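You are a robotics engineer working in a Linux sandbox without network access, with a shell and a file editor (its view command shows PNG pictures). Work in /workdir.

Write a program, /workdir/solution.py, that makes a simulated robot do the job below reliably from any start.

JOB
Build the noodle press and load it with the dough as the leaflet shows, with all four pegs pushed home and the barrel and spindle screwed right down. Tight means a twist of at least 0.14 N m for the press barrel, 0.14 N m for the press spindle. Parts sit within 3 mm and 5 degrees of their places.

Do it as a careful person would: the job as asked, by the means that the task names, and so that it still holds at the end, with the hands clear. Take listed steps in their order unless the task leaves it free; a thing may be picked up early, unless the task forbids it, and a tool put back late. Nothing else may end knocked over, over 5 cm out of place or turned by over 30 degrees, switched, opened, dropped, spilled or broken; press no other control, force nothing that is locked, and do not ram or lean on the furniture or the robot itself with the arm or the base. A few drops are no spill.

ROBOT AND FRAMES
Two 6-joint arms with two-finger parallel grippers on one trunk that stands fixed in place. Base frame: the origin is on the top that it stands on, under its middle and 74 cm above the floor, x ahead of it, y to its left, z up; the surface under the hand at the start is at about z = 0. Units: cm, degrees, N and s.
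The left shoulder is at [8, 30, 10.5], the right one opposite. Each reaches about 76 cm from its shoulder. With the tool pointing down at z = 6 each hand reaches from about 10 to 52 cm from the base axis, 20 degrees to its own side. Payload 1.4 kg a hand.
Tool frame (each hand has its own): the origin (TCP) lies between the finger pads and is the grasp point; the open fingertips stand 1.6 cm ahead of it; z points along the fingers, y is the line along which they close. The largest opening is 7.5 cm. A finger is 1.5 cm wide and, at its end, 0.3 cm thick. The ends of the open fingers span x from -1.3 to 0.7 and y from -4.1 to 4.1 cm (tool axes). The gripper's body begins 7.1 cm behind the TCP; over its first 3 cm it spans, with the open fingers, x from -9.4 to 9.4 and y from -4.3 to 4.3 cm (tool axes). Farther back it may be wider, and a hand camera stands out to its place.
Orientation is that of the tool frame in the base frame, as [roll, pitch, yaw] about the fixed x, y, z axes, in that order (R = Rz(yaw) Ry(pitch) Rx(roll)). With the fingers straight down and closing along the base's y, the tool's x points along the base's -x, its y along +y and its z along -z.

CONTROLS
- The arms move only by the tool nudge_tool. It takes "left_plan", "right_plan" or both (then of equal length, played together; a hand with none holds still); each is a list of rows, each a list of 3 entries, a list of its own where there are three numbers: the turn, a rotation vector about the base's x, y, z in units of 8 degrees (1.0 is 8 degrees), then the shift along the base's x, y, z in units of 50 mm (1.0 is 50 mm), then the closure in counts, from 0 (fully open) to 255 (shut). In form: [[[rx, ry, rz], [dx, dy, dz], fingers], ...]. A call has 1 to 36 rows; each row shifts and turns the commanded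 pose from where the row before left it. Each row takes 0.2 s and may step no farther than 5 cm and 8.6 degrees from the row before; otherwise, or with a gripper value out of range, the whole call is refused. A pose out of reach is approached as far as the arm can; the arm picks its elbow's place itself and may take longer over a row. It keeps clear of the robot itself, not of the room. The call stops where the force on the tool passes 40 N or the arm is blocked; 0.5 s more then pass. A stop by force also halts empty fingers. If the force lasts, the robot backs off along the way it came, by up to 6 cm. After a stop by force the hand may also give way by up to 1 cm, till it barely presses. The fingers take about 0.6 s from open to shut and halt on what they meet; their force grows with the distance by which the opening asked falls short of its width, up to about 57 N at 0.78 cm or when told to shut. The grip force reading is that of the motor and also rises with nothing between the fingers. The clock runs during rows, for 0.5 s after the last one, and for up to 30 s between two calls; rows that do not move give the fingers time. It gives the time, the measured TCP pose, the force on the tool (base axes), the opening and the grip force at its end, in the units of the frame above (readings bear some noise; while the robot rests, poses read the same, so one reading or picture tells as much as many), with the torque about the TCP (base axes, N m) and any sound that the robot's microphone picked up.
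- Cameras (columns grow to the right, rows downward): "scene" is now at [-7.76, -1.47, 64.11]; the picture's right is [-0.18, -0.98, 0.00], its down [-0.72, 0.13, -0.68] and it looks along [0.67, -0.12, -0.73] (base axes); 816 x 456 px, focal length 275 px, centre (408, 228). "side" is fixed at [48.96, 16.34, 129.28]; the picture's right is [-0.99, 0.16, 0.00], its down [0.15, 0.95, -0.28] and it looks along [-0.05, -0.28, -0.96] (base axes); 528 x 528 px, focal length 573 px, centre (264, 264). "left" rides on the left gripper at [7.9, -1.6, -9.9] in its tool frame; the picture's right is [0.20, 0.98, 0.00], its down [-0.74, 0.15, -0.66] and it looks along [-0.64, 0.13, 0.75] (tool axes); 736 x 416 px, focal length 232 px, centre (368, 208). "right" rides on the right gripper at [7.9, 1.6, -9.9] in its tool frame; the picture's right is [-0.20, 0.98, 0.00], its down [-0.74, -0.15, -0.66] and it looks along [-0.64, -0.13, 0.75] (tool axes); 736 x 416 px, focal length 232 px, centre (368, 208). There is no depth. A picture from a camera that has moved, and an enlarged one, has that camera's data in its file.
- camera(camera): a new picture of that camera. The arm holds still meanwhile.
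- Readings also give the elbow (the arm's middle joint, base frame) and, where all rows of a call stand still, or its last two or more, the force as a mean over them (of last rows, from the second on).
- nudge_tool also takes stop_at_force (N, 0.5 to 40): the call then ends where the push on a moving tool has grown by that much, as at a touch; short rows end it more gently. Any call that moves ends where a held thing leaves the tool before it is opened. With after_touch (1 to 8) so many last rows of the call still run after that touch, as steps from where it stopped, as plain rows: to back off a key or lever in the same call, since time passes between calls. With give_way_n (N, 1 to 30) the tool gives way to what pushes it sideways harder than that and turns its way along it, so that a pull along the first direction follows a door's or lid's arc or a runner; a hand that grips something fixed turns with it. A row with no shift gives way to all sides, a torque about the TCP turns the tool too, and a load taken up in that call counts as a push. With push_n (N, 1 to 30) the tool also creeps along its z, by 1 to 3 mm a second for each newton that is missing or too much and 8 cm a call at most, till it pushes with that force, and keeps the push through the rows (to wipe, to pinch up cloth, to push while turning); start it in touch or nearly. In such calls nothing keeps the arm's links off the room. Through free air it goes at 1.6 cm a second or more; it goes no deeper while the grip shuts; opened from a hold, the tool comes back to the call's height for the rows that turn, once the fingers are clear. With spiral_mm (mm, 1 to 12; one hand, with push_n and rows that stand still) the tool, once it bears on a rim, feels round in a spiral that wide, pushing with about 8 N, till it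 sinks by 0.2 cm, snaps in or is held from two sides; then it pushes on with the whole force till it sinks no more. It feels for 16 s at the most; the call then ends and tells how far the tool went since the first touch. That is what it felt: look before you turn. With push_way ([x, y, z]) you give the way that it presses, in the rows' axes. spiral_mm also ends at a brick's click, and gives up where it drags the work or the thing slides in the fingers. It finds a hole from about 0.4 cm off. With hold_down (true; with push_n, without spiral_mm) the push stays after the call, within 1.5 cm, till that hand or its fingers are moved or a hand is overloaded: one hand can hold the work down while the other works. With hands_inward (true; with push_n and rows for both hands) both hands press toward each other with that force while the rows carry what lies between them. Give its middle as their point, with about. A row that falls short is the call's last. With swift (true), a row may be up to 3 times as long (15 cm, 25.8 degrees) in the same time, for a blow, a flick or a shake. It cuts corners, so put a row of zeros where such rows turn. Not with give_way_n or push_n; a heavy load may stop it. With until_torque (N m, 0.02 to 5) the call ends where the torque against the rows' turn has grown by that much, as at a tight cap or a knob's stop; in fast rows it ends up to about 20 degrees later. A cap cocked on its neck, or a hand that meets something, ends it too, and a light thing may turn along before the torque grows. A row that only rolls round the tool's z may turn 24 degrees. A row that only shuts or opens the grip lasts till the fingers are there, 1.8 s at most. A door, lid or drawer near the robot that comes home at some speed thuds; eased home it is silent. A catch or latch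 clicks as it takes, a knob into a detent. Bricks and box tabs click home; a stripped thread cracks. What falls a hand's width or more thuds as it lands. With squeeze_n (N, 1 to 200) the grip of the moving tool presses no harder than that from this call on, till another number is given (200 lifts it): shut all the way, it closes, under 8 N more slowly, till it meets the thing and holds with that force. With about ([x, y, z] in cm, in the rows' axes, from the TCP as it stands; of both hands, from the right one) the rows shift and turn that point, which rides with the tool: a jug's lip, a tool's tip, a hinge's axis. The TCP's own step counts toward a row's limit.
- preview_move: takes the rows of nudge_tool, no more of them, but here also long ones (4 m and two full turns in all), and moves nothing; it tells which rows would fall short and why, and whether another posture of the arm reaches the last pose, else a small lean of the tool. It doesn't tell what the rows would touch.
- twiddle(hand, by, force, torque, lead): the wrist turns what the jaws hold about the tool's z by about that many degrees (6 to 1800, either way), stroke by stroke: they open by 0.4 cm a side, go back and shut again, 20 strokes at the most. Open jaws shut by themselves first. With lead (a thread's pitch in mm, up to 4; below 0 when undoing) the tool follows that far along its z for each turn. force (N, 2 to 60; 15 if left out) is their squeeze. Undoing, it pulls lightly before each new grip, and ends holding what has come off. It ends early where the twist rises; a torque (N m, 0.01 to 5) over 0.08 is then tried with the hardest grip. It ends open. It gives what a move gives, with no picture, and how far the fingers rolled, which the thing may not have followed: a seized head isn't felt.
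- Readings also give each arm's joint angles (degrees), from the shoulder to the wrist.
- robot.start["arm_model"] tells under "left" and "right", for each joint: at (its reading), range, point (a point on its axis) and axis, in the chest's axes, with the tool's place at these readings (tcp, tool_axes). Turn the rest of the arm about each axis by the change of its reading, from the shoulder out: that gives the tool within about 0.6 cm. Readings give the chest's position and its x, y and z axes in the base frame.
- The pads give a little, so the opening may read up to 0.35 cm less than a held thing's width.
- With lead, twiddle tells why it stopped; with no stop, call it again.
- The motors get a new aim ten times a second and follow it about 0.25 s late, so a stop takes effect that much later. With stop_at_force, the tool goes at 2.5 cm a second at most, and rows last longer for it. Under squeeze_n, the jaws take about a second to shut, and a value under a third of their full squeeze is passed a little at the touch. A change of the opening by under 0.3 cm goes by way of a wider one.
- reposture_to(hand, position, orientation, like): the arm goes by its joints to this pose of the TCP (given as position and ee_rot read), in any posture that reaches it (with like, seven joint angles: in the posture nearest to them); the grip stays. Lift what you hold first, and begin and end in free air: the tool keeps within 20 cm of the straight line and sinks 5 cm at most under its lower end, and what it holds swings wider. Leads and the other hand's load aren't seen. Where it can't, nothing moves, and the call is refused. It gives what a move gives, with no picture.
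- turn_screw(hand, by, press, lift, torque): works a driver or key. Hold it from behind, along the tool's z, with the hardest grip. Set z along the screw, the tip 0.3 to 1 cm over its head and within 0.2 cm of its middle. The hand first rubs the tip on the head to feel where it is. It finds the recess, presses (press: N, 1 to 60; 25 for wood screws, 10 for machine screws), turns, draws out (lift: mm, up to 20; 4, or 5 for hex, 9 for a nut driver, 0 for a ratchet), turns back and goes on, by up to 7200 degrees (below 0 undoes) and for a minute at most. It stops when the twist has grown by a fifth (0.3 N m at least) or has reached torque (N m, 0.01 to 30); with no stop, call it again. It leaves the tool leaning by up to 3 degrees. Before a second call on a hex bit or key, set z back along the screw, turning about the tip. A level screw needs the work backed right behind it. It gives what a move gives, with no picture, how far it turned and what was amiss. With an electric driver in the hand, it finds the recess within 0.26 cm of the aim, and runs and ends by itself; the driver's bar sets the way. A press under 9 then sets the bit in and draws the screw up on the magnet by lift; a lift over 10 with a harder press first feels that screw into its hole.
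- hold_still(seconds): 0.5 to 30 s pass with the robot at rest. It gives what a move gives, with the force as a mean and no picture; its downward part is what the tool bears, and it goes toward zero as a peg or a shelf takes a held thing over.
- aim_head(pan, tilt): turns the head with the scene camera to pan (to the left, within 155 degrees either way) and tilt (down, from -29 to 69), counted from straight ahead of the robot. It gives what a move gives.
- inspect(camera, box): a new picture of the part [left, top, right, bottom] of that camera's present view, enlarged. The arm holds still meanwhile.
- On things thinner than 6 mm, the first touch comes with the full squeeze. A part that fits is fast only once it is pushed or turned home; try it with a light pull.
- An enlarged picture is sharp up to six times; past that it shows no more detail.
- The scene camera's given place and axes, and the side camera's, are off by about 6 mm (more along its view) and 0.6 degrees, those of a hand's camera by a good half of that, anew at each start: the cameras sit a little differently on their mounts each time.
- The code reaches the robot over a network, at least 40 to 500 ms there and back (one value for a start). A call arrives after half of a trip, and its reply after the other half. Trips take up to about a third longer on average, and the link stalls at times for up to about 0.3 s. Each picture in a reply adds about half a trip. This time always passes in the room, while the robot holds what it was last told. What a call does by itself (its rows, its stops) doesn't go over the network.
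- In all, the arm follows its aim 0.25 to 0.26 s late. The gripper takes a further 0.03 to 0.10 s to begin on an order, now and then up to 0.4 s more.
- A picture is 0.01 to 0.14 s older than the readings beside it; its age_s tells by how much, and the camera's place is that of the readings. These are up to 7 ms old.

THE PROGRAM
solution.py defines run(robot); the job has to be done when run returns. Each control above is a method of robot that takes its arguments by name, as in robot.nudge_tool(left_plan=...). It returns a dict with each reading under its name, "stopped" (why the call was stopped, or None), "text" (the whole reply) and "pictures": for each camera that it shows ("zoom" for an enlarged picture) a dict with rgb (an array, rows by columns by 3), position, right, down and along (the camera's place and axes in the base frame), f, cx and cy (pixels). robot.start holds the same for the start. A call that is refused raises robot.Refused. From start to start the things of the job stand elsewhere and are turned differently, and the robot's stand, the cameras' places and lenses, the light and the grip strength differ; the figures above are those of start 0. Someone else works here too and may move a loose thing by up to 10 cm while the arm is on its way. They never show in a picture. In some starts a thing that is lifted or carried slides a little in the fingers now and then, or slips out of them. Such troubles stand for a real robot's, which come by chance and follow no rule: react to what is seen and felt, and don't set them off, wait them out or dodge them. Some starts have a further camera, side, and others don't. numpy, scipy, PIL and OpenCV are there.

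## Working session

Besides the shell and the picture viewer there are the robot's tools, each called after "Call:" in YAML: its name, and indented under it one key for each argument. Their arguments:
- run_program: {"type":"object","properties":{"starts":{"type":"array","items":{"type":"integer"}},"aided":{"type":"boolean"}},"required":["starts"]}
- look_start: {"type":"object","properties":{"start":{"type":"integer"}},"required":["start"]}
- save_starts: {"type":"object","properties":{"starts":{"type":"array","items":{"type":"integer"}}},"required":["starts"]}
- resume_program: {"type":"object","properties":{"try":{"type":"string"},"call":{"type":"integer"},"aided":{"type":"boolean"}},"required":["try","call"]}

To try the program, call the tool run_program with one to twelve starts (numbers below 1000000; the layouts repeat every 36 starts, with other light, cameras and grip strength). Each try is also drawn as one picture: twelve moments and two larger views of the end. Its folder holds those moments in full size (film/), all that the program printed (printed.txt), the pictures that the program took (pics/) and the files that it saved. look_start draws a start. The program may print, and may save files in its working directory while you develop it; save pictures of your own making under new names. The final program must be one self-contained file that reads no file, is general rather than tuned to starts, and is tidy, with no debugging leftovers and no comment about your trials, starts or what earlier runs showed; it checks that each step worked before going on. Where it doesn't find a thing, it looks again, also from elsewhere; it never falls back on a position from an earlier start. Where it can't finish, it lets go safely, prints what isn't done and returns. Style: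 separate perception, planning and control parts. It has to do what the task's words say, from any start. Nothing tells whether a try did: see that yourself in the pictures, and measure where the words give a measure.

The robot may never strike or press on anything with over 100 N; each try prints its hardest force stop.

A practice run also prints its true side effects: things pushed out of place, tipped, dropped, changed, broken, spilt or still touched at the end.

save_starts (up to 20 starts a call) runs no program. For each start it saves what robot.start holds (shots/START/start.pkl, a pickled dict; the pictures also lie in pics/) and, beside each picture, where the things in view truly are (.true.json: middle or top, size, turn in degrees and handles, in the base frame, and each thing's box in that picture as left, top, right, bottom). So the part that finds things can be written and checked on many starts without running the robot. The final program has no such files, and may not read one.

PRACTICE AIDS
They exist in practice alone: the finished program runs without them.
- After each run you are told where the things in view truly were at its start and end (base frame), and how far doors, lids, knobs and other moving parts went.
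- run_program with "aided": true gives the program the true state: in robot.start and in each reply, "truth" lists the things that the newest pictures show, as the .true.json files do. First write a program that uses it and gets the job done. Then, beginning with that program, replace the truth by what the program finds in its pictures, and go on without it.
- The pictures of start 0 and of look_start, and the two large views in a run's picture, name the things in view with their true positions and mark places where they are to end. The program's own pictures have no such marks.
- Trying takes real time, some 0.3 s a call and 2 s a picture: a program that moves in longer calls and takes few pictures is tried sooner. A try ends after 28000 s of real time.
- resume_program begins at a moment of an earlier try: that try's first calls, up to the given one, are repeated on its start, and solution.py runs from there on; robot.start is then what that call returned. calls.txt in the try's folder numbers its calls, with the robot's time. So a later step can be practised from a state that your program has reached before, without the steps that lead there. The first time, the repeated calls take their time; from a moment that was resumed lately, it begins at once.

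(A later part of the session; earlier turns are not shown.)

```bash
cd /workdir; cat src/30_fit* src/32_finder*
```

```text
# ======================================================================
# Perception: fitting the models to the edges in pictures
# ======================================================================

class View:
    """A picture with the place of the camera that took it."""
    COLOUR_AXES = np.array([[0.3, 0.5, 0.2], [1.3, -1.3, 0.0], [0.5, 0.5, -1.0]], np.float32)

    def __init__(self, picture, camera, covers=(), riders=()):
        self.rgb = picture['rgb']
        self.f = float(picture['f'])
        self.centre = np.array([picture['cx'], picture['cy']], float) - 0.5
        self.size = np.array(self.rgb.shape[1::-1])
        self.camera = camera
        self.covers = list(covers)     # (shape, pose, margin) of what may stand in the way
        self.riders = list(riders)     # the same for what rides with the camera, in its frame
        self._smooth, self._edges = {}, {}

    def seen_from(self, camera, covers):
        """The same picture in another frame."""
        other = copy.copy(self)
        other.camera, other.covers, other.riders = camera, covers, list(self.riders)
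        return other

    @property
    def eye(self):
        return self.camera.T[:3, 3]

    def local(self, points):
        return (np.asarray(points, float) - self.eye) @ self.camera.T[:3, :3]

    def project(self, points):
        p = self.local(points)
        return self.centre + self.f * p[..., :2] / np.maximum(p[..., 2:], 1e-3)

    def rays(self, pixels):
        p = (np.asarray(pixels, float) - self.centre) / self.f
        return np.concatenate([p, np.ones(p.shape[:-1] + (1,))], -1) @ self.camera.T[:3, :3].T

    def on_plane(self, pixels, z):
        rays = self.rays(pixels)
        return self.eye + rays * ((z - self.eye[2]) / np.minimum(rays[..., 2:], -1e-3))

    def inside(self, pixels, border=3):
        return np.all((pixels >= border) & (pixels <= self.size - 1 - border), -1)

    def pixels_per_cm(self, point):
        return self.f / max(self.local(point)[2], 3.0)

    def smooth(self, blur):
        """Brightness and two colour differences, blurred by about so many pixels."""
        blur = 0.7 * 1.6 ** max(0, round(np.log(max(blur, 0.7) / 0.7) / np.log(1.6)))
        if blur not in self._smooth:
            image = self.rgb.astype(np.float32) @ self.COLOUR_AXES.T
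            self._smooth[blur] = cv2.GaussianBlur(image, (0, 0), blur)
        return self._smooth[blur]

    def edge_map(self, cell):
        """The edges, in cells of about so many pixels."""
        level = max(0, round(np.log(max(cell, 1)) / np.log(1.6)))
        if level not in self._edges:
            self._edges[level] = EdgeMap(self, 1.6 ** level)
        return self._edges[level]

    def covered(self, points):
        hidden = np.zeros(len(points), bool)
        for shape, T, margin in self.covers + [(shape, self.camera.T @ T, m) for shape, T, m in self.riders]:
            back = inverse(T)
            hidden |= shape.hides(apply(back, self.eye), apply(back, points), margin)
        return hidden


class EdgeMap:
    """Coarse maps of edge strength by direction, for searching a wider area."""
    DIRECTIONS = 8

    def __init__(self, view, cell):
        self.cell = cell
        image = cv2.resize(view.smooth(0.7 * cell), None, fx=1 / cell, fy=1 / cell)
        gx, gy = (cv2.Sobel(image, cv2.CV_32F, *d) / 3 for d in ((1, 0), (0, 1)))
        xx, xy, yy = (gx * gx).sum(2), (gx * gy).sum(2), (gy * gy).sum(2)
        total = np.sqrt(xx + yy)
        maps = []
        for angle in np.arange(self.DIRECTIONS) * np.pi / self.DIRECTIONS:
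            c, s = float(np.cos(angle)), float(np.sin(angle))
            aligned = (c * c * xx + 2 * c * s * xy + s * s * yy) / (xx + yy + 1e-3)
            strength = total / (total + 20) * aligned ** 3
            maps.append(np.pad(cv2.GaussianBlur(strength, (0, 0), 0.8) - 0.6 * cv2.GaussianBlur(strength, (0, 0), 4), 1))
        self.maps = np.array(maps)

    def at(self, pixels, tangents):
        """How strong an edge there is at these pixels along these tangents."""
        cells = np.clip((pixels + 0.5) / self.cell + 1, 0, np.array(self.maps.shape[:0:-1]) - 1).astype(int)
        ways = np.round(np.arctan2(tangents[..., 0], -tangents[..., 1]) / np.pi * self.DIRECTIONS).astype(int)
        return self.maps[ways % self.DIRECTIONS, cells[..., 1], cells[..., 0]]


def sample(image, pixels):
    """The image's values at pixels given as an array of shape (rows, columns, 2)."""
    return cv2.remap(image, pixels.astype(np.float32), None, cv2.INTER_LINEAR, borderMode=cv2.BORDER_REPLICATE)


class Sight:
    """One shape as one view shows it."""
    CONTRAST = 9.0      # a step of so many grey levels counts as half an edge

    def __init__(self, view, shape, pose, others=()):
        self.view, self.shape, self.pose = view, shape, pose
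        self.others = others           # (shape, estimate) of fitted things that may hide this one

    def trace(self):
        """Works out which edge points are in sight, and their normals in the picture."""
        view, T = self.view, self.pose.T
        eye = apply(inverse(T), view.eye)
        points, tangents, weights = self.shape.edges(eye)
        world = apply(T, points)
        pixels = view.project(world)
        along = view.project(world + 0.1 * tangents @ T[:3, :3].T) - pixels
        stretch = np.linalg.norm(along, axis=1) * view.local(world)[:, 2] / (0.1 * view.f)
        keep = np.flatnonzero(view.inside(pixels) & (view.local(world)[:, 2] > 2) & (stretch > 0.15))
        keep = keep[~self.shape.hides(eye, points[keep])]
        keep = keep[~self.hidden(world[keep])]
        self.points, self.pixels = points[keep], pixels[keep]
        self.along = unit(along[keep])
        self.normals = self.along[:, ::-1] * [-1, 1]
        outline = self.shape.on_outline(eye, self.points, tangents[keep])
        self.weights = np.where(outline, 1.0, 0.6 * weights[keep]) * np.minimum(stretch[keep] + 0.2, 1)
        self.support = np.zeros(len(keep))
        return len(keep)

    def hidden(self, points):
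        """Which points lie behind other things."""
        hidden = self.view.covered(points)
        for shape, other in self.others:
            back = inverse(other.T)
            hidden |= shape.hides(apply(back, self.view.eye), apply(back, points))
        return hidden

    def search(self, reach):
        """Finds the three strongest edges within reach (pixels) across each point."""
        step = max(reach / 8, 0.6)
        count = int(np.ceil(reach / step)) + 3
        offsets = np.arange(-count, count + 1) * step
        image = self.view.smooth(step * 0.8)
        line = self.pixels[:, None] + offsets[None, :, None] * self.normals[:, None]
        values = sum(sample(image, line + k * max(step, 1.5) * self.along[:, None]) for k in (-1, 0, 1)) / 3
        rise = np.linalg.norm(values[:, 4:] + values[:, 3:-1] - values[:, 1:-3] - values[:, :-4], axis=2) / 2
        left, mid, right = rise[:, :-2], rise[:, 1:-1], rise[:, 2:]
        peaks = np.where((mid >= left) & (mid > right), mid, 0)
        fine = 0.5 * (left - right) / np.minimum(left - 2 * mid + right, -1e-3)
        best = np.argsort(-peaks, axis=1)[:, :3]
        found = np.take_along_axis(peaks, best, 1)
        self.offsets = np.take_along_axis(offsets[3:-3] + np.clip(fine, -0.5, 0.5) * step, best, 1)
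        self.strengths = (found / (found + self.CONTRAST)) ** 2

    def equations(self, sigma):
        """Residuals, their weights, and their gradients with respect to the world points."""
        view = self.view
        world = apply(self.pose.T, self.points)
        local = view.local(world)
        residuals = np.sum((view.project(world) - self.pixels) * self.normals, 1)[:, None] - self.offsets
        likely = self.strengths * np.exp(-0.5 * (residuals / sigma) ** 2)
        share = likely / (likely.sum(1, keepdims=True) + 0.08)
        self.support = share.sum(1)
        residual = (share * residuals).sum(1) / np.maximum(self.support, 1e-9)
        slope = np.c_[self.normals, -np.sum(self.normals * local[:, :2], 1) / local[:, 2]] * view.f / local[:, 2:]
        return world, residual, self.weights * self.support, slope @ view.camera.T[:3, :3].T

    def quality(self):
        """The share of the outline and of the marked edges that the picture bears out."""
        if self.weights.sum() < 6:
            return 0.0
        return float(self.weights @ self.support / self.weights.sum())

    def scale(self):
        return self.view.pixels_per_cm(apply(self.pose.T, self.shape.vertices().mean(0)))


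def fit(sights, reaches=(0.4, 0.2, 0.1), priors=None):
    """Moves the unknown poses of things and cameras till the models lie on the pictures' edges.

    Each estimate ends with its new covariance. priors maps an estimate to the pose that it
    is expected at, if that is not where it begins."""
    unknown = []
    for sight in sights:
        for estimate in (sight.pose, sight.view.camera):
            if estimate.cov is not None and estimate not in unknown:
                unknown.append(estimate)
    slot = {estimate: slice(6 * k, 6 * k + 6) for k, estimate in enumerate(unknown)}
    expected = {estimate: (priors or {}).get(estimate, estimate.T).copy() for estimate in unknown}
    stiffness = {estimate: np.linalg.inv(estimate.cov) for estimate in unknown}
    size = 6 * len(unknown)
    H = None
    for stage, reach in enumerate(reaches):
        seen = [sight for sight in sights if sight.trace()]
        pixels = [max(reach * sight.scale(), 2.4 + 1.2 * (len(reaches) - 1 - stage)) for sight in seen]
        for sight, span in zip(seen, pixels):
            sight.search(span)
        for share in (0.6, 0.45, 0.35, 0.3):
            H, g = np.zeros((size, size)), np.zeros(size)
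            for estimate in unknown:
                H[slot[estimate], slot[estimate]] = stiffness[estimate]
                g[slot[estimate]] = stiffness[estimate] @ step_between(expected[estimate], estimate.T)
            for sight, span in zip(seen, pixels):
                world, residual, weight, slope = sight.equations(share * span)
                J = np.zeros((len(world), size))
                for estimate, sign in ((sight.pose, 1), (sight.view.camera, -1)):
                    if estimate in slot:
                        J[:, slot[estimate]] = sign * np.c_[np.cross(world - estimate.T[:3, 3], slope), slope]
                weight = weight / (0.9 ** 2 + (0.04 * sight.scale()) ** 2)
                H += J.T @ (J * weight[:, None])
                g += J.T @ (weight * residual)
            if size:
                step = -np.linalg.solve(H, g)
                for estimate in unknown:
                    estimate.T = moved(estimate.T, step[slot[estimate]])
    if size:
        cov = np.linalg.inv(H)
        for estimate in unknown:
            estimate.cov = cov[slot[estimate], slot[estimate]]
    return [sight.quality() for sight in sights]


def align(sights, estimate, count=1200):
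    """Searches all that its covariance allows for the pose of a camera or thing that lays the sights on edges."""
    sights = [sight for sight in sights if sight.trace()]
    if not sights:
        return
    view, random = sights[0].view, np.random.default_rng(0)
    points = np.concatenate([apply(sight.pose.T, sight.points) for sight in sights])
    tangents, weights = (np.concatenate([getattr(sight, name) for sight in sights]) for name in ('along', 'weights'))
    chosen = random.permutation(len(points))[:350]
    points, tangents, weights = points[chosen], tangents[chosen], weights[chosen]
    root = np.linalg.cholesky(estimate.cov)

    def pixels(draws):
        motions = moved(estimate.T, draws @ root.T) @ inverse(estimate.T)
        return view.project(apply(inverse(motions) if estimate is view.camera else motions, points))

    draws = np.r_[np.zeros((1, 6)), 1.2 * random.normal(size=(count, 6))]
    scatter = np.median(np.linalg.norm(pixels(draws[:50]) - view.project(points), axis=-1))
    for width in (0.45, 0.3, 0.2, 0.12, 0.07):
        edges = view.edge_map(np.clip(0.3 * width * scatter, 1.5, 8))
        score = edges.at(pixels(draws), tangents) @ weights / (weights.sum() + 10) - 0.002 * np.sum(draws ** 2, 1)
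        best = draws[np.argsort(-score)[:count // 30]]
        draws = np.r_[best, np.repeat(best, 12, 0) + width * random.normal(size=(12 * len(best), 6))]
    estimate.T = moved(estimate.T, root @ best[0])


def locate(sights, estimate, doubt, wide_doubt, reaches, good=0.74):
    """Fits one thing to its sights; where that fits badly, a wider search may do better. Gives the quality."""
    start, results = estimate.T, []
    for wide in (False, True):
        estimate.T, estimate.cov = start, wide_doubt if wide else doubt
        if wide:
            align(sights[-1:], estimate, 400)
        results.append((fit(sights, reaches, {estimate: start})[-1] - 0.02 * wide, estimate.T))
        if results[-1][0] > good:
            break
    quality, estimate.T = max(results, key=lambda result: result[0])
    estimate.cov = None
    fit(sights, reaches[-1:])
    return quality


# ======================================================================
# Perception: finding things
# ======================================================================

# Mean and spread of log(red / green), log(green / blue) and log(green), against the grey of the table.
COLOURS = {'red wood': ((0.42, 0.33, -0.75), (0.075, 0.12, 0.65)),
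           'pale wood': ((0.27, 0.50, -0.2), (0.055, 0.085, 0.6)),
           'tray wood': ((0.16, 0.29, -0.1), (0.04, 0.06, 0.5)),
           'dark wood': ((0.18, 0.09, -1.0), (0.07, 0.09, 0.4)),
           'brass': ((0.33, 1.25, -0.4), (0.16, 0.36, 0.9)),
           'white': ((0.02, 0.05, 0.5), (0.05, 0.09, 0.35)),
           'steel': ((0.0, -0.01, -0.3), (0.04, 0.05, 0.8))}
TABLE = np.array([(-6, -74), (68, 68)])


def grid(low, high, step):
    xs, ys = (np.arange(a, b + step / 2, step) for a, b in zip(low, high))
    return np.stack(np.meshgrid(xs, ys, [0.0]), -1).reshape(-1, 3)


class Colours:
    """How well each pixel of a view matches each material, from 0 to 1."""

    def __init__(self, view):
        self.view = view
        self.logs = np.log(cv2.GaussianBlur(view.rgb, (0, 0), 0.8).astype(np.float32) + 4)
        table = grid((5, -55), (66, 55), 1.0)
        table = table[view.inside(view.project(table)) & (view.local(table)[:, 2] > 3)]
        table = table[~view.covered(table)]
        values = sample(self.logs, view.project(table)[None])[0] if len(table) > 200 else self.logs[::8, ::8]
        values = values.reshape(-1, 3)
        for tolerance in (0.3, 0.1):
            self.grey = np.median(values, 0) if tolerance < 0.2 else np.zeros(3)
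            tint = np.ptp(values - self.grey, axis=1)
            values = values[tint <= max(tolerance, np.percentile(tint, 5))]
        self.grey = np.median(values, 0)

    def match(self, colour, points):
        """The match at the pixels of points, given as an array of shape (rows, columns, 3)."""
        pixels = self.view.project(points)
        cells = np.clip(np.round(pixels), 0, self.view.size - 1).astype(int)
        red, green, blue = np.moveaxis(self.logs[cells[..., 1], cells[..., 0]] - self.grey, -1, 0)
        mean, width = COLOURS[colour]
        off = sum(((value - m) / w) ** 2 for value, m, w in zip((red - green, green - blue, green), mean, width))
        return np.where(self.view.inside(pixels, 0), 1 / (1 + (off / 5) ** 3), 0.0)


def resting_spread(world, thing, move, turn):
    """How far a thing's pose may be off: it lies flat, unless it lies across a tray's rim."""
    corners = apply(thing.T, thing.shape.vertices())
    floors = world.floor_at(corners[corners[:, 2] < corners[:, 2].min() + 1.2])
    leans = thing.kind in KIT and (np.ptp(floors) > 0 or 4 < tilt_of(thing.T) < 170)
    tilt, rise = (5.0, 0.35) if leans else (0.15, 0.04)
    if thing.kind.period == 0 and abs(thing.T[2, 2]) > 0.9:
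        turn = 0.01
    return spread((tilt, tilt, turn), (move, move, rise))


class Finder:
    """Finds things in a view by their colours and edges."""

    def __init__(self, view, world):
        self.view, self.world, self.colours = view, world, Colours(view)

    def guesses(self, kind, rest, area):
        """The few poses in an area at which a thing that rests so looks most likely."""
        view, size = self.view, np.ptp(apply(rest, kind.shape.vertices()), axis=0)
        step = float(np.clip(size[:2].min() / 8, 0.4, 0.7)) if kind in KIT else 1.0
        spots = grid(*area, step)
        spots[:, 2] = self.world.floor_at(spots) * (kind in KIT)
        middles = spots + UP * size[2] / 2
        around = grid((-1, -1), (1, 1), 1) * size[:2].min() * 0.3
        likely = (self.colours.match(kind.colour, middles[:, None] + around).mean(1) > 0.15)
        spots = spots[likely & (view.local(middles)[:, 2] > 4)]
        spots = spots[~view.covered(spots + UP * size[2] / 2)]
        if kind.period == 0 and abs(rest[2, 2]) > 0.9:
            sight_lines = spots - view.eye
            poses = shift(spots) @ rot_z(np.arctan2(sight_lines[:, 1], sight_lines[:, 0]) / RAD) @ rest
        else:
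            pace = min(15.0, 1.5 * step / (size[:2].max() / 2) / RAD)
            yaws = np.arange(0, kind.period if rest is ORIGIN else 360, pace) if kind in KIT else np.arange(-130, -50, pace)
            poses = (shift(spots)[:, None] @ rot_z(yaws) @ rest).reshape(-1, 4, 4)
        colour = np.concatenate([self.colours.match(kind.colour, apply(some, kind.core)).mean(1)
                                 for some in np.array_split(poses, len(poses) // 5000 + 1)])
        chosen = np.argsort(-colour)[:12000]
        chosen = chosen[colour[chosen] > 0.3]
        poses, score = poses[chosen], np.sqrt(colour[chosen])
        eyes = (inverse(poses) @ np.r_[view.eye, 1])[:, :3]
        _, groups = np.unique(np.round(unit(eyes) * 4) @ [1, 10, 100], return_inverse=True)
        for group in np.unique(groups):
            members = np.flatnonzero(groups == group)
            points, tangents, weights = kind.shape.visible_edges(eyes[members].mean(0), 90)
            pixels = view.project(apply(poses[members], points))
            ahead = view.project(apply(poses[members], points + 0.1 * tangents))
            edges = view.edge_map(0.75 * step * view.pixels_per_cm(poses[members[0], :3, 3]))
            score[members] *= edges.at(pixels, ahead - pixels) @ weights / weights.sum()
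        picks = []
        if kind is POST and rest is ORIGIN:
            picks = [tray.T @ shift(x, 11, 0.6) for tray in self.world.all(FRAME_TRAY) for x in (-4.5, 4.5)]
        while len(picks) < 2 + 2 * KIT.get(kind, 1) and len(score) and score.max() > 0.04:
            picks.append(poses[score.argmax()])
            near = np.linalg.norm(poses[:, :3, 3] - picks[-1][:3, 3], axis=1) < 3 * step
            score[near & (np.sum(poses[:, :3, :3] * picks[-1][:3, :3], (1, 2)) > 2)] = 0
        return picks

    def rate(self, thing, others):
        """Lays a thing on the view's edges, and tells how well the view bears it out, from 0 to 1."""
        sight = Sight(self.view, thing.shape, thing, [(other.shape, other) for other in others])
        doubt = resting_spread(self.world, thing, 0.5, 50 if thing.kind is SPINDLE else min(25, 150 / thing.kind.bulk))
        quality = locate([sight], thing, doubt, doubt, (0.35, 0.15))
        return quality * self.looks_like(thing, sight)

    def looks_like(self, thing, sight):
        """Near 1 if enough of the thing is in sight and has its colour."""
        core = apply(thing.T, thing.kind.core)
        seen = self.view.inside(self.view.project(core)) & ~sight.hidden(core)
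        if seen.mean() < 0.3:
            return 0.0
        colour = self.colours.match(thing.kind.colour, core[seen]).mean()
        return float(min(1.0, 0.15 + 1.2 * colour) * min(1.0, 0.55 + 0.6 * seen.mean()))

    def shows(self, points, without=None):
        """Which points the view shows, for all that is known to stand in the way."""
        others = [(thing.shape, thing) for thing in self.world.things if thing is not without]
        hidden = Sight(self.view, None, None, others).hidden(points)
        return self.view.inside(self.view.project(points)) & (self.view.local(points)[:, 2] > 3) & ~hidden

    def review(self):
        """Forgets the parts that the view should show and doesn't, and follows those that have shifted."""
        for part in self.world.all(*KIT):
            if self.shows(apply(part.T, part.kind.core), part).mean() > 0.6:
                seen = copy.copy(part)
                if self.rate(seen, [thing for thing in self.world.things if thing is not part]) < 0.42:
                    self.world.things.remove(part)
                elif length(seen.centre - part.centre) > 0.5:
                    part.T = seen.T

    def find_trays(self):
        """Finds both trays, and from them how high and how level the camera truly is."""
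        trays = [Thing(kind, T) for kind, ys in ((FRAME_TRAY, (5, 66)), (FITTINGS_TRAY, (-60, -5)))
                 for T in self.guesses(kind, ORIGIN, np.c_[(24, 50), ys])[:1]]
        for tray in trays:
            tray.cov = resting_spread(self.world, tray, 3, 8)
        self.view.camera.cov = spread(0.7, 0.7)
        qualities = fit([Sight(self.view, tray.shape, tray) for tray in trays], (1.2, 0.8, 0.5, 0.3, 0.15))
        self.view.camera.cov = None
        self.world.things += [Thing(tray.kind, tray.T) for tray, quality in zip(trays, qualities) if quality > 0.4]

    def find(self, wanted, area=TABLE):
        """Adds to the world what it finds of the wanted kinds, up to so many of each."""
        wanted, added = dict(wanted), []
        for lying, good in ((False, 0.54), (True, 0.6)):
            found = []
            for kind in (kind for kind, count in wanted.items() if count > 0):
                for rest in kind.rests[1:] if lying else kind.rests[:1]:
                    found += [self.world.new_thing(kind, T) for T in self.guesses(kind, rest, area)]
            rated = [(self.rate(thing, self.world.things), thing) for thing in found]
            for score, thing in sorted(rated, key=lambda pair: -pair[0] - 0.004 * pair[1].kind.bulk):
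                if score > good - 0.1 and wanted[thing.kind] > 0 and not self.clashes(thing):
                    if self.rate(thing, self.world.things) > good and not self.clashes(thing):
                        self.world.things.append(thing)
                        added.append(thing)
                        wanted[thing.kind] -= 1
        return added

    def clashes(self, thing):
        """Whether a thing would be off the table, inside another, or only another's picture."""
        core, eye = apply(thing.T, thing.kind.core), self.view.eye
        for shape, T in self.world.bodies():
            if np.mean(Obstacles([(shape, T)]).gap(core[:, None]) < -0.1) > (0.3 if shape is LEAFLET else 0.15):
                return True
        behind = eye + 2 * (core - eye)
        for other in self.world.things:
            if other.kind.colour == thing.kind.colour or (thing.kind is DIE and other.kind in (BED, BEAM, BASE)):
                back = inverse(other.T)
                if other.shape.hides(apply(back, eye), apply(back, behind)).mean() > 0.6:
                    return True
        return False
```

```bash
cd /workdir; cat src/40_eyes* src/35_cal*
```

```text
# ======================================================================
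# Perception: looking with the robot's cameras
# ======================================================================

def camera_pose(picture):
    T = shift(picture['position'])
    T[:3, :3] = Rotation.from_matrix(np.c_[picture['right'], picture['down'], picture['along']]).as_matrix()
    return T


def stitch(wide, tiles, zoom):
    """One large picture from a wide one and enlarged parts of it."""
    size = tuple(np.round(np.array(wide['rgb'].shape[1::-1]) * zoom).astype(int))
    rgb = cv2.resize(wide['rgb'], size, interpolation=cv2.INTER_CUBIC)
    cx, cy, f = wide['cx'] * zoom, wide['cy'] * zoom, wide['f'] * zoom
    for tile in tiles:
        k = tile['f'] / f
        M = np.array([[k, 0, tile['cx'] - 0.5 - k * (cx - 0.5)], [0, k, tile['cy'] - 0.5 - k * (cy - 0.5)]])
        cv2.warpAffine(tile['rgb'], M, size, rgb, cv2.INTER_LINEAR | cv2.WARP_INVERSE_MAP, cv2.BORDER_TRANSPARENT)
    return {'rgb': rgb, 'f': f, 'cx': cx, 'cy': cy}


class Eyes:
    """Keeps the world and the arms' models up to date with what the cameras show."""
    SEEN = 0.45
    NEAR = 30.0      # a hand's camera finds things up to so far away

    def __init__(self, robot, world, arms):
        self.robot, self.world, self.arms = robot, world, arms
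        self.scene = None      # the scene camera; the head stays where it is, so its pose is learnt once
        self.lenses = {}       # each camera's latest view

    def picture(self, camera):
        return self.robot.camera(camera=camera)['pictures'][camera]

    def enlarged(self, camera, view, low, high):
        """An enlarged picture that takes in these corners (pixels) of a camera's view."""
        size = view.size * np.clip(np.max((high - low) / view.size), 0.17, 1.0)
        corner = np.clip((low + high - size) / 2, 0, view.size - size)
        box = [int(round(value)) for value in np.r_[corner, corner + size]]
        return self.robot.inspect(camera=camera, box=box)['pictures']['zoom']

    def arm_covers(self, without=None):
        covers = [(arm_shape(arm.model, arm.q), ORIGIN, 0.4) for arm in self.arms if arm is not without]
        return covers + [(ARM_FEET, ORIGIN, 0.3)]

    def survey(self, area=TABLE):
        """A sharp view of an area of the table by the scene camera."""
        wide = self.picture('scene')
        self.scene = self.scene or Estimate(camera_pose(wide))
        view = self.lenses['scene'] = View(wide, self.scene)
        pixels = view.project(np.r_[grid(*area, 2.0), [(52, np.clip(y, *area[:, 1]), 26) for y in (0, 60)]])
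        low, high = np.clip([pixels.min(0), pixels.max(0)], 0, view.size)
        zoom = 8 / 3
        tile = view.size / zoom
        xs, ys = (np.linspace(a, max(a, b - t), int(np.ceil((b - a) / t))) for a, b, t in zip(low, high, tile))
        tiles = [self.enlarged('scene', view, np.array(corner), corner + tile) for corner in itertools.product(xs, ys)]
        return View(stitch(wide, tiles, zoom), self.scene, self.arm_covers())

    def sights(self, view, estimates):
        """A sight for each thing whose middle is in view; estimates maps things to their poses."""
        pairs = [(thing.shape, estimate) for thing, estimate in estimates.items()]
        sights = {}
        for thing, estimate in estimates.items():
            points = apply(estimate.T, thing.shape.vertices())
            if np.any(view.inside(view.project(points), -150) & (view.local(points)[:, 2] > 3)):
                sights[thing] = Sight(view, thing.shape, estimate, [pair for pair in pairs if pair[1] is not estimate])
        return sights

    def map_table(self, view):
        """Finds trays and parts, and settles the scene camera's pose by all of them together."""
        finder = Finder(view, self.world)
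        finder.find_trays()
        finder.find(KIT)
        for thing in self.world.things:
            thing.cov = resting_spread(self.world, thing, 2, 8)
        self.scene.cov = spread(0.3, 0.3)
        fit(list(self.sights(view, {thing: thing for thing in self.world.things}).values()))
        for estimate in self.world.things + [self.scene]:
            estimate.cov = None
        return self.blind_spots(finder)

    def review_table(self):
        """Looks the table over anew; gives the spots on it that the scene camera doesn't show."""
        finder = Finder(self.survey(), self.world)
        finder.review()
        finder.find(self.world.missing())
        return self.blind_spots(finder)

    def blind_spots(self, finder):
        spots = grid(*TABLE, 2.5) + UP
        spots = spots[Obstacles(self.world.bodies()).gap(spots[:, None]) > 0.5]
        return spots, ~finder.shows(spots)

    def search_near(self, arm):
        """Looks for the missing parts with a hand's camera."""
        views = self.hand_views(arm)
        self.place_camera(arm, views)
        eye = views[0].eye[:2]
        area = np.clip([eye - self.NEAR, eye + self.NEAR], *TABLE)
        Finder(views[0], self.world).find(self.world.missing(), area)

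    def near_sight(self, arm, q, spots):
        """Which spots a hand's camera would show from close by, with the arm in a posture."""
        camera = Estimate(arm.model.tool(q) @ arm.model.mount)
        covers = [(shape, T, 0.0) for shape, T in self.world.bodies()] + [(hand_shape(OPEN), arm.model.tool(q), 0.5)]
        view = self.lenses[arm.side].seen_from(camera, covers)
        view.riders = []
        shown = (view.inside(view.project(spots), 30) & (view.local(spots)[:, 2] > 3)
                 & (np.linalg.norm(spots[:, :2] - view.eye[:2], axis=1) < self.NEAR - 3))
        shown[shown] = ~view.covered(spots[shown])
        return shown

    def calibrate_fingers(self, arm):
        """Learns how the hand camera sits from its picture of the open fingers."""
        mount = Estimate(arm.model.mount, spread(0.3, 0.3))
        sight = Sight(View(self.picture(arm.side), mount), finger_outline(), Estimate(ORIGIN))
        align([sight], mount)
        quality, = fit([sight], (0.3, 0.15, 0.1), {mount: arm.model.mount})
        if quality > self.SEEN:
            arm.model.mount = mount.T
        return quality > self.SEEN

    def hand_views(self, arm, focus=None):
        """The hand camera's view, and an enlarged one of the points of focus."""
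        camera, back = arm.model.camera(arm.q), inverse(arm.model.mount)
        riders = [(hand_shape(arm.opening), back, 0.12)]
        views = [View(self.picture(arm.side), camera, self.arm_covers(arm), riders)]
        self.lenses[arm.side] = views[0]
        if focus is not None:
            pixels = views[0].project(focus)
            picture = self.enlarged(arm.side, views[0], pixels.min(0) - 25, pixels.max(0) + 25)
            views.append(View(picture, camera, views[0].covers, riders))
        return views

    def measure_held(self, arm, views):
        """Corrects where the held part sits in the hand; gives how well the views show it."""
        held, to_tool = arm.held, inverse(arm.tool)
        covers = [(thing.shape, to_tool @ thing.T, 0.1) for thing in self.world.things]
        sights = [Sight(view.seen_from(Estimate(arm.model.mount), covers), held.shape, held) for view in views]
        quality = locate(sights, held, spread((1, 3, 1), (0.25, 0.06, 0.25)), spread((3, 12, 5), (0.7, 0.15, 0.7)),
                         (0.35, 0.18, 0.09), 0.62)
        for view in views:
            view.riders.append((held.shape, inverse(arm.model.mount) @ held.T, 0.1))
        return quality

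    def place_camera(self, arm, views, loose=()):
        """Fits the hand camera to the known things, and teaches the arm's model; loose things don't count."""
        camera = views[0].camera
        start, doubt = camera.T, camera.cov
        for press in filter(self.world.is_press, self.world.things):
            press.T = level(shift(-press.T[2, 3] * UP) @ press.T)
        best = None
        for wide in (False, True):
            estimates = {thing: Estimate(thing.T, resting_spread(self.world, thing, 0.2, 0.7))
                         for thing in self.world.things}
            for thing in loose:
                if thing and (wide or not self.world.is_press(thing)):
                    estimates[thing].cov = resting_spread(self.world, thing, 1.0, 8)
            by_view = [self.sights(view, estimates) for view in views]
            camera.T, camera.cov = start, 4 * doubt
            if wide:
                align(list(by_view[0].values()), camera)
            camera.cov = doubt
            sights = [sight for sights in by_view for sight in sights.values()]
            fit(sights, (0.5, 0.25, 0.1), {camera: start})
            weight = sum(sight.weights.sum() for sight in sights)
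            quality = sum(sight.weights @ sight.support for sight in sights) / (weight + 10)
            if best is None or quality > best[0]:
                best = quality, camera.T, camera.cov, estimates, by_view
            if quality > 0.62:
                break
        quality, camera.T, camera.cov, estimates, by_view = best
        if quality > 0.35:
            arm.model.learn(arm.q, camera)
        else:
            camera.T = start
        camera.cov = None
        return quality, estimates

    def measure(self, thing, views, doubt, wide_doubt):
        """Corrects a thing's pose if the views show it; gives how well they do."""
        estimate = Estimate(thing.T)
        others = [(other.shape, other) for other in self.world.things if other is not thing]
        sights = [Sight(view, thing.shape, estimate, others) for view in views]
        quality = locate(sights, estimate, doubt, wide_doubt, (0.4, 0.2, 0.09), 0.66)
        if quality > self.SEEN:
            thing.T = estimate.T
        return quality

    def look(self, arm, thing=None, focus=None):
        """Looks with a hand's camera; tells whether it shows the held part, and the thing if one is given."""
        views = self.views = self.hand_views(arm, focus)
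        if arm.held and self.measure_held(arm, views) < 0.3:
            return False
        quality, estimates = self.place_camera(arm, views, [thing])
        if not thing:
            return bool(arm.held) or quality > self.SEEN
        before, thing.T = thing.T, estimates[thing].T
        turn = 45 if thing.kind is SPINDLE else min(15, 80 / thing.kind.bulk)
        near = (0.2, 0.8) if self.world.is_press(thing) else (0.4, 3)
        if self.measure(thing, views, resting_spread(self.world, thing, *near),
                        resting_spread(self.world, thing, 0.8, turn)) > self.SEEN:
            return True
        thing.T = before
        return False

    def look_from_head(self, arm, focus):
        """Measures the held part against the press with the scene camera; tells whether it shows both."""
        if self.measure_held(arm, self.hand_views(arm)) < 0.3:
            return False
        press, wide = self.world.one(BASE), self.lenses['scene']
        pixels = wide.project(focus)
        picture = self.enlarged('scene', wide, pixels.min(0) - 15, pixels.max(0) + 15)
        head, hand = Estimate(self.scene.T, spread(0.2, 0.3)), arm.model.camera(arm.q)
        view = View(picture, head, self.arm_covers())
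        self.views = [view]
        load = Shape().joined(arm.held.shape, inverse(arm.model.mount) @ arm.held.T)
        sights = [Sight(view, press.shape, press, [(load, hand)]), Sight(view, load, hand, [(press.shape, press)])]
        expected = {head: head.T, hand: hand.T}
        align(sights[:1], head, 400)
        align(sights[1:], hand, 400)
        seen = min(fit(sights, (0.4, 0.2, 0.1), expected)) > self.SEEN
        if seen:
            arm.model.learn(arm.q, hand)
        return seen

    def look_at_seat(self, arm, seat, doubt, wide_doubt):
        """Measures a part on the press; gives how well the pictures show it, and its pose in the base's frame."""
        press, place = self.world.one(BASE), self.world.seated[seat]
        part = Thing(seat.kind, press.T @ place)
        views = self.views = self.hand_views(arm, apply(part.T, part.shape.vertices()) if seat.kind.bulk < 12 else None)
        self.place_camera(arm, views, [press])
        self.measure(press, views, spread((0.15, 0.15, 0.8), (0.2, 0.2, 0.06)), spread((0.2, 0.2, 2), (0.5, 0.5, 0.1)))
        part.T = press.T @ place
        self.world.set_seat(seat, None)
        quality = self.measure(part, views, doubt, wide_doubt)
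        self.world.set_seat(seat, place)
        return quality, inverse(press.T) @ part.T


# ======================================================================
# Perception: where the arms truly are
# ======================================================================

class ArmModel:
    """Where an arm's links, hand and camera truly are, given what its motors read.

    The joints have offsets and bend under load, the foot stands a little off, and a small
    rest depends on the posture. The hand camera's pictures teach all of that."""
    OFFSET, BEND, FOOT, REST = (slice(k, k + 6) for k in range(0, 24, 6))
    REST_SPREAD = spread(0.25, 0.15)

    def __init__(self, side):
        self.linkage = Linkage(side)
        s = self.linkage.sign
        self.mount = shift(7.9, -1.6 * s, -9.9) @ rot_z(90 - 11.6 * s) @ rot_x(-41.1)
        self.palm = np.r_[PALM_BALLS, camera_balls(self.mount[:3, 3])]
        self.load = 0.0
        self.state = np.r_[0, 0.3, 0, 0, 0, 0, 0, 0.045, 0.045, 0.33, 0.65, 0.1,
                           0, -0.97 * RAD, 0, 0, 0, -0.17, np.zeros(6)]
        self.cov = np.diag(np.r_[0.7, 0.4, 0.4, 2.0, 1.6, 2.3, 0.001, 0.02, 0.04, 0.1, 0.3, 0.3, np.zeros(12)] ** 2)
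        self.cov[self.FOOT, self.FOOT] = spread((0.25, 0.35, 0.1), (0.9, 0.6, 0.25))
        self.cov[self.REST, self.REST] = self.REST_SPREAD

    def _footing(self, state):
        return moved(shift(self.linkage.foot), state[self.FOOT]) @ shift(-self.linkage.foot)

    def _bend(self, q, state):
        return state[self.OFFSET] + state[self.BEND] * self.linkage.gravity(q, self.load)

    def frames(self, q, state=None):
        state = self.state if state is None else state
        footing = self._footing(state)
        frames = [footing @ frame for frame in self.linkage.frames(q + self._bend(q, state))]
        return frames[:6] + [moved(frames[6], state[self.REST])]

    def tool(self, q):
        return self.frames(q)[6]

    def solve(self, T):
        """The readings at which the tool is truly at these poses."""
        q = bent = self.linkage.solve(inverse(self._footing(self.state)) @ moved(T, -self.state[self.REST]))
        for _ in range(3):
            q = bent - self._bend(q, self.state)
        return q

    def _slopes(self, q):
        """The camera's pose, and how it changes with each number of the state."""
        poses = np.array([self.frames(q, self.state + d)[6] for d in np.r_[np.zeros((1, 24)), 1e-4 * np.eye(24)]])
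        poses = poses @ self.mount
        return poses[0], step_between(poses[0], poses[1:]).T / 1e-4

    def camera(self, q):
        T, J = self._slopes(q)
        return Estimate(T, J @ self.cov @ J.T)

    def learn(self, q, camera):
        """Takes over what a fit has found out about the camera's pose."""
        T, J = self._slopes(q)
        before = J @ self.cov @ J.T
        gain = self.cov @ J.T @ np.linalg.inv(before)
        self.state = self.state + gain @ step_between(T, camera.T)
        self.cov = self.cov - gain @ (before - camera.cov) @ gain.T
        self.state[self.REST] += step_between(self.tool(q), camera.T @ inverse(self.mount))

    def travel(self, q_from, q_to):
        """Forgets the posture's own error as the arm leaves that posture."""
        keep = np.ones(24)
        keep[self.REST] = kept = 0.97 * np.exp(-(length(q_to - q_from) / 45) ** 1.5)
        self.state = self.state * keep
        self.cov = self.cov * np.outer(keep, keep)
        self.cov[self.REST, self.REST] += (1 - kept ** 2) * self.REST_SPREAD
```

```bash
cd /workdir; cat src/70_skills* src/80_job*
```

```text
# ======================================================================
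# Control: taking, carrying and setting down
# ======================================================================

class Hands:
    """The skills that move parts about the table."""

    def __init__(self, robot):
        self.robot, self.world = robot, World()
        self.arms = [Arm(robot, 'left'), Arm(robot, 'right')]
        self.eyes = Eyes(robot, self.world, self.arms)
        self.planner = Planner(self.world, self.arms)

    def fold_arms(self):
        """Draws both arms in and up, out of the scene camera's way, before anything is known of the table."""
        for arm in self.arms:
            heading = arm.q[0]
            arm.set_opening(OPEN)
            for posture in ([heading, -18, 85, 80, 90, 0], np.r_[heading, FOLDED], Planner.PARK):
                arm.follow(np.array([posture]))

    def travel(self, arm, goal, opening=None):
        """Goes to a posture by a free way; the other arm makes room first."""
        for other in self.arms:
            if other is not arm:
                self.park(other)
        self.go(arm, goal, opening)

    def room(self, arm):
        other = self.other(arm)
        return Room(arm.model, self.world.bodies() + [(arm_shape(other.model, other.q), ORIGIN)])

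    def go(self, arm, goal, opening=None):
        way = self.room(arm).route(arm.aim, goal, max(arm.opening, opening or 0), arm.load_points())
        if opening:
            arm.set_opening(opening)
        arm.follow(way[1:], 0.7 if arm.held else 1.0)

    def other(self, arm):
        return self.arms[1 - self.arms.index(arm)]

    @staticmethod
    def is_parked(arm):
        return np.abs(arm.aim - Planner.PARK).max() < 2

    def park(self, arm):
        if not self.is_parked(arm):
            self.go(arm, Planner.PARK)

    def calibrate(self, arm):
        """Lets the hand camera see the table from several postures, to learn the arm's errors."""
        tray = self.world.one(FRAME_TRAY if arm.side == 'left' else FITTINGS_TRAY)
        base = self.world.one(BASE) or tray
        good = 0
        for target, variant in ((tray, 0), (tray, 1), (base, 2), (base, 1), (tray, 2), (base, 0), (tray, 3)):
            for posture in self.planner.viewpoints(arm, target.centre, variant)[:1]:
                self.travel(arm, posture, OPEN)
                if not arm.fingers_seen:
                    arm.fingers_seen = self.eyes.calibrate_fingers(arm)
                good += self.eyes.look(arm)
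            if good == 4:
                return
        if good < 2:
            raise Stuck('the %s hand camera does not show the things on the table' % arm.side)

    def search(self, spots, blind):
        """Searches with the hands' cameras while parts are missing, first where the scene camera is blind."""
        worth = np.where(blind, 1.0, 0.06)
        options = self.world.missing() and [(arm, q, self.eyes.near_sight(arm, q, spots))
                                            for arm in self.arms for q in self.planner.lookouts(arm)]
        for _ in range(16):
            if not self.world.missing() or not options:
                return
            gains = [worth @ shown * (0.7 if self.is_parked(arm) else 1.0) for arm, _, shown in options]
            arm, q, shown = options.pop(int(np.argmax(gains)))
            worth[shown] *= 0.15
            try:
                self.travel(arm, q, OPEN)
            except Stuck:
                continue
            self.eyes.search_near(arm)

    def take_stock(self, suspect=None):
        """Gets both hands empty and out of the way, and looks where everything is."""
        for arm in self.arms:
            if not self.is_parked(arm):
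                self.planner.shunned.append(arm.tool)
                arm.slide(self.room(arm).way_out(arm.tool, arm.opening, arm.load_points()))
            if arm.held:
                self.put_down(arm, self.planner.spot_for(arm))
        for arm in self.arms:
            self.park(arm)
        if suspect in self.world.things:
            self.world.things.remove(suspect)
        self.search(*self.eyes.review_table())

    def approach(self, arm, part, hold):
        """Brings the open hand before a part and looks at it; gives the hold as it is now."""
        opening = opening_for(hold.grip.width)
        self.travel(arm, arm.model.solve(hold.back), opening)
        for _ in range(3):
            before = part.T
            if not self.eyes.look(arm, part, apply(part.T, part.shape.vertices()) if part.kind.bulk < 12 else None):
                raise Mishap('the %s is not where it was' % part.kind.name, part)
            motion = part.T @ inverse(before)
            hold = hold._replace(tool=motion @ hold.tool, back=motion @ hold.back, part=motion @ hold.part)
            move, turn = distance_between(arm.tool, hold.back)
            if move > 1.5 or turn > 12:
                raise Mishap('the %s is not as it was' % part.kind.name)
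            if move < 0.6 and turn < 4:
                break
            arm.slide(hold.back)
        return hold

    def pick(self, arm, part, hold):
        kind, hold = part.kind, self.approach(arm, part, hold)
        way_in = step_between(hold.tool, hold.back)
        arm.settle(moved(hold.tool, way_in * 0.4), 0.15, 2)
        arm.slide(moved(hold.tool, way_in * 0.03), 0.2)
        if arm.off(hold.tool) > 0.3:
            arm.slide(moved(hold.tool, way_in * 0.03), 0.2)
        if kind is BASE:      # its ring is so low that the fingertips have to rest on the board
            arm.slide(shift(-0.4 * UP) @ hold.tool, 0.1, False)
        arm.shut(kind.squeeze)
        if not -0.55 - kind.give < arm.opening - hold.grip.width < 0.35:
            gripped = arm.opening
            arm.open(opening_for(max(gripped, hold.grip.width)))
            arm.slide(hold.back)
            raise Mishap('the fingers shut to %.1f cm on the %s' % (gripped, kind.name))
        planned = inverse(hold.grip.pose)
        off = step_between(planned, inverse(arm.tool) @ hold.part) * [0, 1, 0, 1, 0, 1]
        self.world.things.remove(part)
        part.T, arm.grip = moved(planned, off), hold.grip
        arm.carry(part)
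        arm.slide(shift(lift_for(kind) * UP) @ hold.tool, 0.15 if kind is BASE else 0.3)

    def present_grip(self, arm):
        return [arm.grip._replace(pose=inverse(arm.held.T))]

    def put_down(self, arm, T):
        """Sets the held part on the table at T."""
        part = arm.held
        hold, = self.planner.on_table(arm, part, T, [arm.grip])
        if np.isinf(hold.cost):
            raise Mishap('the %s cannot be set down there' % part.kind.name)
        above = shift(lift_for(part.kind) * UP) @ hold.part
        self.travel(arm, arm.model.solve(above @ inverse(part.T)))
        if not self.eyes.look(arm):
            raise Mishap('the %s is not seen in the hand' % part.kind.name)
        tool = hold.part @ inverse(part.T)
        arm.settle(shift(0.8 * UP) @ tool, 0.3, 2)
        arm.slide(shift(-0.12 * UP) @ tool, 0.15, False)
        self.release(arm, tool @ inverse(hold.tool) @ hold.back, FINGER_GAP)
        part.T = hold.part
        self.world.things.append(part)

    def release(self, arm, back, gap):
        """Lets the surface take the held part's weight, opens, and backs off."""
        arm.carry(None)
        arm.follow(arm.aim[None], 0.2, False)
        arm.open(opening_for(arm.grip.width, gap))
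        arm.slide(back)

    def make(self, move):
        self.pick(move.arm, move.part, move.take)
        if move.put is not None:
            self.put_down(move.arm, move.put)


# ======================================================================
# Control: building the press
# ======================================================================

class Fitting:
    """A held part on its way into a seat; distances count from the seat, along the entry."""

    def __init__(self, arm, press, seat, hold):
        self.arm, self.press, self.seat, self.part = arm, press, seat, arm.held
        self.place = shift(-seat.drop * seat.entry) @ inverse(press.T) @ hold.part
        self.back = inverse(hold.tool) @ hold.back
        self.standoff = seat.travel + STANDOFF

    @property
    def entry(self):
        return self.press.T[:3, :3] @ self.seat.entry

    def part_at(self, distance):
        return self.press.T @ shift(distance * self.seat.entry) @ self.place

    def tool_at(self, distance):
        return self.part_at(distance) @ inverse(self.part.T)

    def distance(self):
        return ((self.arm.tool @ self.part.T)[:3, 3] - self.part_at(0)[:3, 3]) @ self.entry

    def focus(self):
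        """Points round the spot where part and press meet."""
        corners = self.part.shape.vertices()
        depth = corners @ self.place[:3, :3].T @ self.seat.entry
        nose = corners[depth < depth.min() + 2.9]
        return np.concatenate([apply(self.part_at(distance), nose) for distance in (self.standoff, self.standoff - 3)])


class Builder(Hands):
    """The skills that put the parts together."""
    TURNING_SQUEEZE = 14.0
    TIGHT = 0.2      # N m, with room for the error of the reading

    @property
    def press(self):
        return self.world.one(BASE)

    def carry_base(self, move):
        """Carries the base level and just over the table, since its ring gives little to hold."""
        arm, base, way = move.arm, move.part, move.put
        start = base.T
        self.pick(arm, base, move.take)
        tools = way @ inverse(start) @ move.take.part @ inverse(base.T)
        arm.trace(shift(HOVER * UP) @ tools, 0.25)
        arm.slide(shift(0.6 * UP) @ tools[-1], 0.15)
        arm.slide(shift(-0.1 * UP) @ tools[-1], 0.1, False)
        self.release(arm, shift(BACK_OFF * UP) @ tools[-1], FINGER_GAP)
        base.T = way[-1]
        self.world.things.append(base)
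        if not self.eyes.look(arm, base):
            raise Mishap('the base is not where it was set down', base)

    def place_base(self):
        """Brings the base to the site, where both arms reach round it."""
        for _ in range(12):
            way = self.planner.way_for_base()
            move, turn = distance_between(way[0], way[-1])
            arrived = move < 1.5 and turn < 6
            obstacles = self.planner.in_the_way(way[:1] if arrived else way)
            if obstacles:
                self.make(self.planner.move_off_site(obstacles[0]))
            elif arrived:
                self.planner.site = self.press.T
                return
            else:
                self.carry_base(self.planner.move_along(way))
        raise Mishap('the base does not get to its site')

    def take_for(self, seat):
        """Takes a part so that it can go into this seat; gives the arm that holds it."""
        for _ in range(4):
            move = self.planner.move_to_seat(seat)
            self.make(move)
            if move.arm.held:
                return move.arm
        raise Mishap('the %s was not got into the hand' % seat.name)

    def line_up(self, fitting):
        """Looks and corrects till the part waits right before its seat."""
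        arm, seat = fitting.arm, fitting.seat
        for _ in range(4):
            if not (self.eyes.look_from_head(arm, fitting.focus()) if arm.grip.blind
                    else self.eyes.look(arm, self.press, fitting.focus())):
                raise Mishap('the %s and its place are not both in sight' % seat.name)
            if arm.off(fitting.tool_at(fitting.distance())) < 0.35:
                break
            arm.settle(fitting.tool_at(fitting.standoff), 0.25)
        arm.settle(fitting.tool_at(seat.travel + 0.45), 0.11, 4)

    def wiggle(self, fitting, distance):
        """Circles a little with the part while it is pushed toward a distance."""
        across = unit(np.cross(fitting.entry, fitting.press.T[:3, 1]))
        angles = np.arange(0, 721, 30)
        offsets = apply(turned_about((0, 0, 0), fitting.entry, angles), [across])[:, 0]
        radii = 0.6 * np.sin(angles / 4 * RAD)
        fitting.arm.trace(shift(offsets * radii[:, None]) @ fitting.tool_at(distance), 0.12, False)

    def push_in(self, fitting):
        """Brings the part from the standoff to where it is let go; tells whether it got there."""
        arm, seat = fitting.arm, fitting.seat
        stops = [d for d in np.arange(seat.travel - 1, seat.drop + 0.6, -3.0)] + [seat.drop - 0.3 * (seat.kind not in (PEG, DOUGH))]
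        for stop in stops:
            arm.slide(fitting.tool_at(stop), 0.12 if stop in (stops[0], stops[-1]) else 0.25, False)
            if fitting.distance() > max(stop, seat.drop) + 0.35:
                self.wiggle(fitting, max(stop - 0.3, fitting.distance() - 1.0))
                arm.slide(fitting.tool_at(stop), 0.12, False)
                if fitting.distance() > max(stop, seat.drop) + 0.35:
                    return False
        return True

    def insert(self, arm, seat):
        """Brings the held part into its seat, and keeps hold of it."""
        hold, = self.planner.at_seat(arm, seat, self.present_grip(arm))
        if np.isinf(hold.cost):
            raise Mishap('the %s cannot be fitted as it is held' % seat.name)
        fitting = Fitting(arm, self.press, seat, hold)
        self.travel(arm, arm.model.solve(fitting.tool_at(fitting.standoff)))
        for _ in range(3):
            self.line_up(fitting)
            if self.push_in(fitting):
                return fitting
            arm.slide(fitting.tool_at(fitting.standoff), 0.25)
        raise Mishap('the %s does not go in' % seat.name)

    def let_go(self, fitting):
        arm, seat = fitting.arm, fitting.seat
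        tool = fitting.tool_at(max(fitting.distance(), seat.drop))
        arm.slide(tool, 0.15, False)
        self.release(arm, tool @ fitting.back, 0.5)

    def start_thread(self, fitting):
        """Gives a threaded part its first turn, as far as the arm can go in this grip."""
        arm, tool = fitting.arm, fitting.tool_at(fitting.distance() - 0.2)
        tools = turned_about(fitting.part_at(0)[:3, 3], UP, -np.arange(0, 61, 5.0)) @ tool
        room = Room(arm.model, self.planner.bodies(arm), [(fitting.part.shape, fitting.part_at(fitting.seat.drop))])
        count = np.isfinite(np.cumsum(room.cost(tools[1:], opening_for(arm.grip.width, 0.5)))).sum()
        if count > 2:
            arm.trace(tools[:count - 1], 0.5, False)
            fitting.place = fitting.place @ rot_z(-5.0 * (count - 2))

    def push_home(self, seat):
        """Pinches a peg's head and its post together, so that no force is left over to shift the press."""
        arm, hold = self.planner.pinch_for(seat)
        tool, back = (inverse(self.press.T) @ T for T in (hold.tool, hold.back))
        self.travel(arm, arm.model.solve(hold.back), OPEN)
        focus = apply(hold.part @ shift(np.outer((-2.5, 0), (1, 0, 0))), PEG.skin).reshape(-1, 3)
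        if not self.eyes.look(arm, self.press, focus):
            raise Mishap('the %s is not in sight' % seat.name)
        tool, back = self.press.T @ tool, self.press.T @ back
        inward = -self.press.T[:3, :3] @ seat.entry
        arm.settle(moved(tool, 0.5 * step_between(tool, back)), 0.2, 2)
        arm.settle(tool, 0.15, 2)
        arm.slide(shift(0.6 * inward) @ tool, 0.15, False)
        arm.shut(25)
        arm.shut(45)
        width = arm.opening
        arm.open(OPEN)
        arm.slide(tool, 0.3)
        arm.slide(back)
        self.world.set_seat(seat, seat.pose)
        self.eyes.look_at_seat(arm, seat, spread(2, 0.2), spread(5, 0.6))
        return width

    def follow_thread(self, arm, seat):
        """Looks how far a threaded part has turned and sunk; gives its height above its seat."""
        turn = 10 if seat.kind is SPINDLE else 0.01
        quality, T = self.eyes.look_at_seat(arm, seat, spread((1, 1, turn), (0.15, 0.15, 0.2)),
                                            spread((2, 2, 4 * turn), (0.3, 0.3, 0.5)))
        if quality < Eyes.SEEN:
            raise Mishap('the %s is not seen on its thread' % seat.name)
        self.world.set_seat(seat, level(T))
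        return T[2, 3] - seat.pose[2, 3]

    def screw_down(self, seat):
        """Turns a part stroke by stroke till the fingers slip on it at a good twist."""
        turning = self.planner.turning_for(seat)
        arm, has_bar = turning.arm, seat.kind is SPINDLE
        first, last = turning.heading, turning.heading - turning.span
        opening = opening_for(turning.grip.width, 0.6)

        def arc(start, end):
            axis = self.press.T @ shift(self.world.seated[seat][:3, 3])
            return axis @ rot_z(np.linspace(start, end, 12)) @ turning.grip.pose

        heading = (first + last) / 2
        before = arc(heading, heading)[0] @ shift(0, 0, -BACK_OFF)
        self.travel(arm, arm.model.solve(before), opening)
        height = self.follow_thread(arm, seat)
        arm.slide(arc(heading, heading)[0])
        squeeze, tight = self.TURNING_SQUEEZE, 0
        for stroke in range(70):
            start = first
            if has_bar:
                start = heading_for_bar(yaw_of(self.world.seated[seat]), first)
            arm.trace(arc(heading, start), 0.9)
            if has_bar or stroke % 5 == 0:
                height = self.follow_thread(arm, seat)
                heading, start = start, heading_for_bar(yaw_of(self.world.seated[seat]), first) if has_bar else first
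                if arm.off(arc(start, start)[0]) > 0.2:
                    arm.trace(arc(heading, start))
            arm.shut(squeeze)
            self.stroke_width = arm.opening
            arm.trace(arc(start, last), 0.8, False)
            twist = arm.torque[2]
            arm.open(opening)
            twist, heading = twist - arm.torque[2], last
            self.world.set_seat(seat, shift(-PITCH[seat.kind] * (start - last) / 360 * UP * (height > 0.1))
                                @ self.world.seated[seat] @ rot_z((last - start) * (twist < self.TIGHT)))
            self.noted(stroke, start - last, height, twist)
            tight = tight + 1 if twist > self.TIGHT else 0
            if tight == 2:
                break
        arm.trace(arc(last, (first + last) / 2))
        arm.slide(arm.tool @ shift(0, 0, -BACK_OFF))
        self.follow_thread(arm, seat)

    def noted(self, *a):
        pass


class Job(Builder):
    TRIES = 7

    def insist(self, step, *details):
        """Does a step; after a mishap it takes stock and tries again."""
        self.planner.shunned, trouble = [], None
        for _ in range(self.TRIES):
            try:
                if trouble:
                    self.take_stock(getattr(trouble, 'suspect', None))
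                return step(*details)
            except (Mishap, Stuck) as error:
                trouble = error
                self.note(error)
        raise Stuck(str(trouble))

    def note(self, error):
        pass

    def get_ready(self):
        self.fold_arms()
        self.robot.aim_head(pan=0, tilt=55)
        spots, blind = self.eyes.map_table(self.eyes.survey())
        for arm in self.arms:
            self.calibrate(arm)
        self.search(spots, blind)
        self.planner.choose_site()

    def fit_part(self, seat):
        arm = self.take_for(seat)
        fitting = self.insert(arm, seat)
        if seat.kind in TURNING_GRIPS:
            self.start_thread(fitting)
        self.let_go(fitting)
        place = shift(seat.drop * seat.entry * (seat.kind is not DOUGH)) @ fitting.place
        self.world.set_seat(seat, place)
        self.eyes.look_at_seat(arm, seat, spread(2, 0.2), spread(5, 0.6))
```

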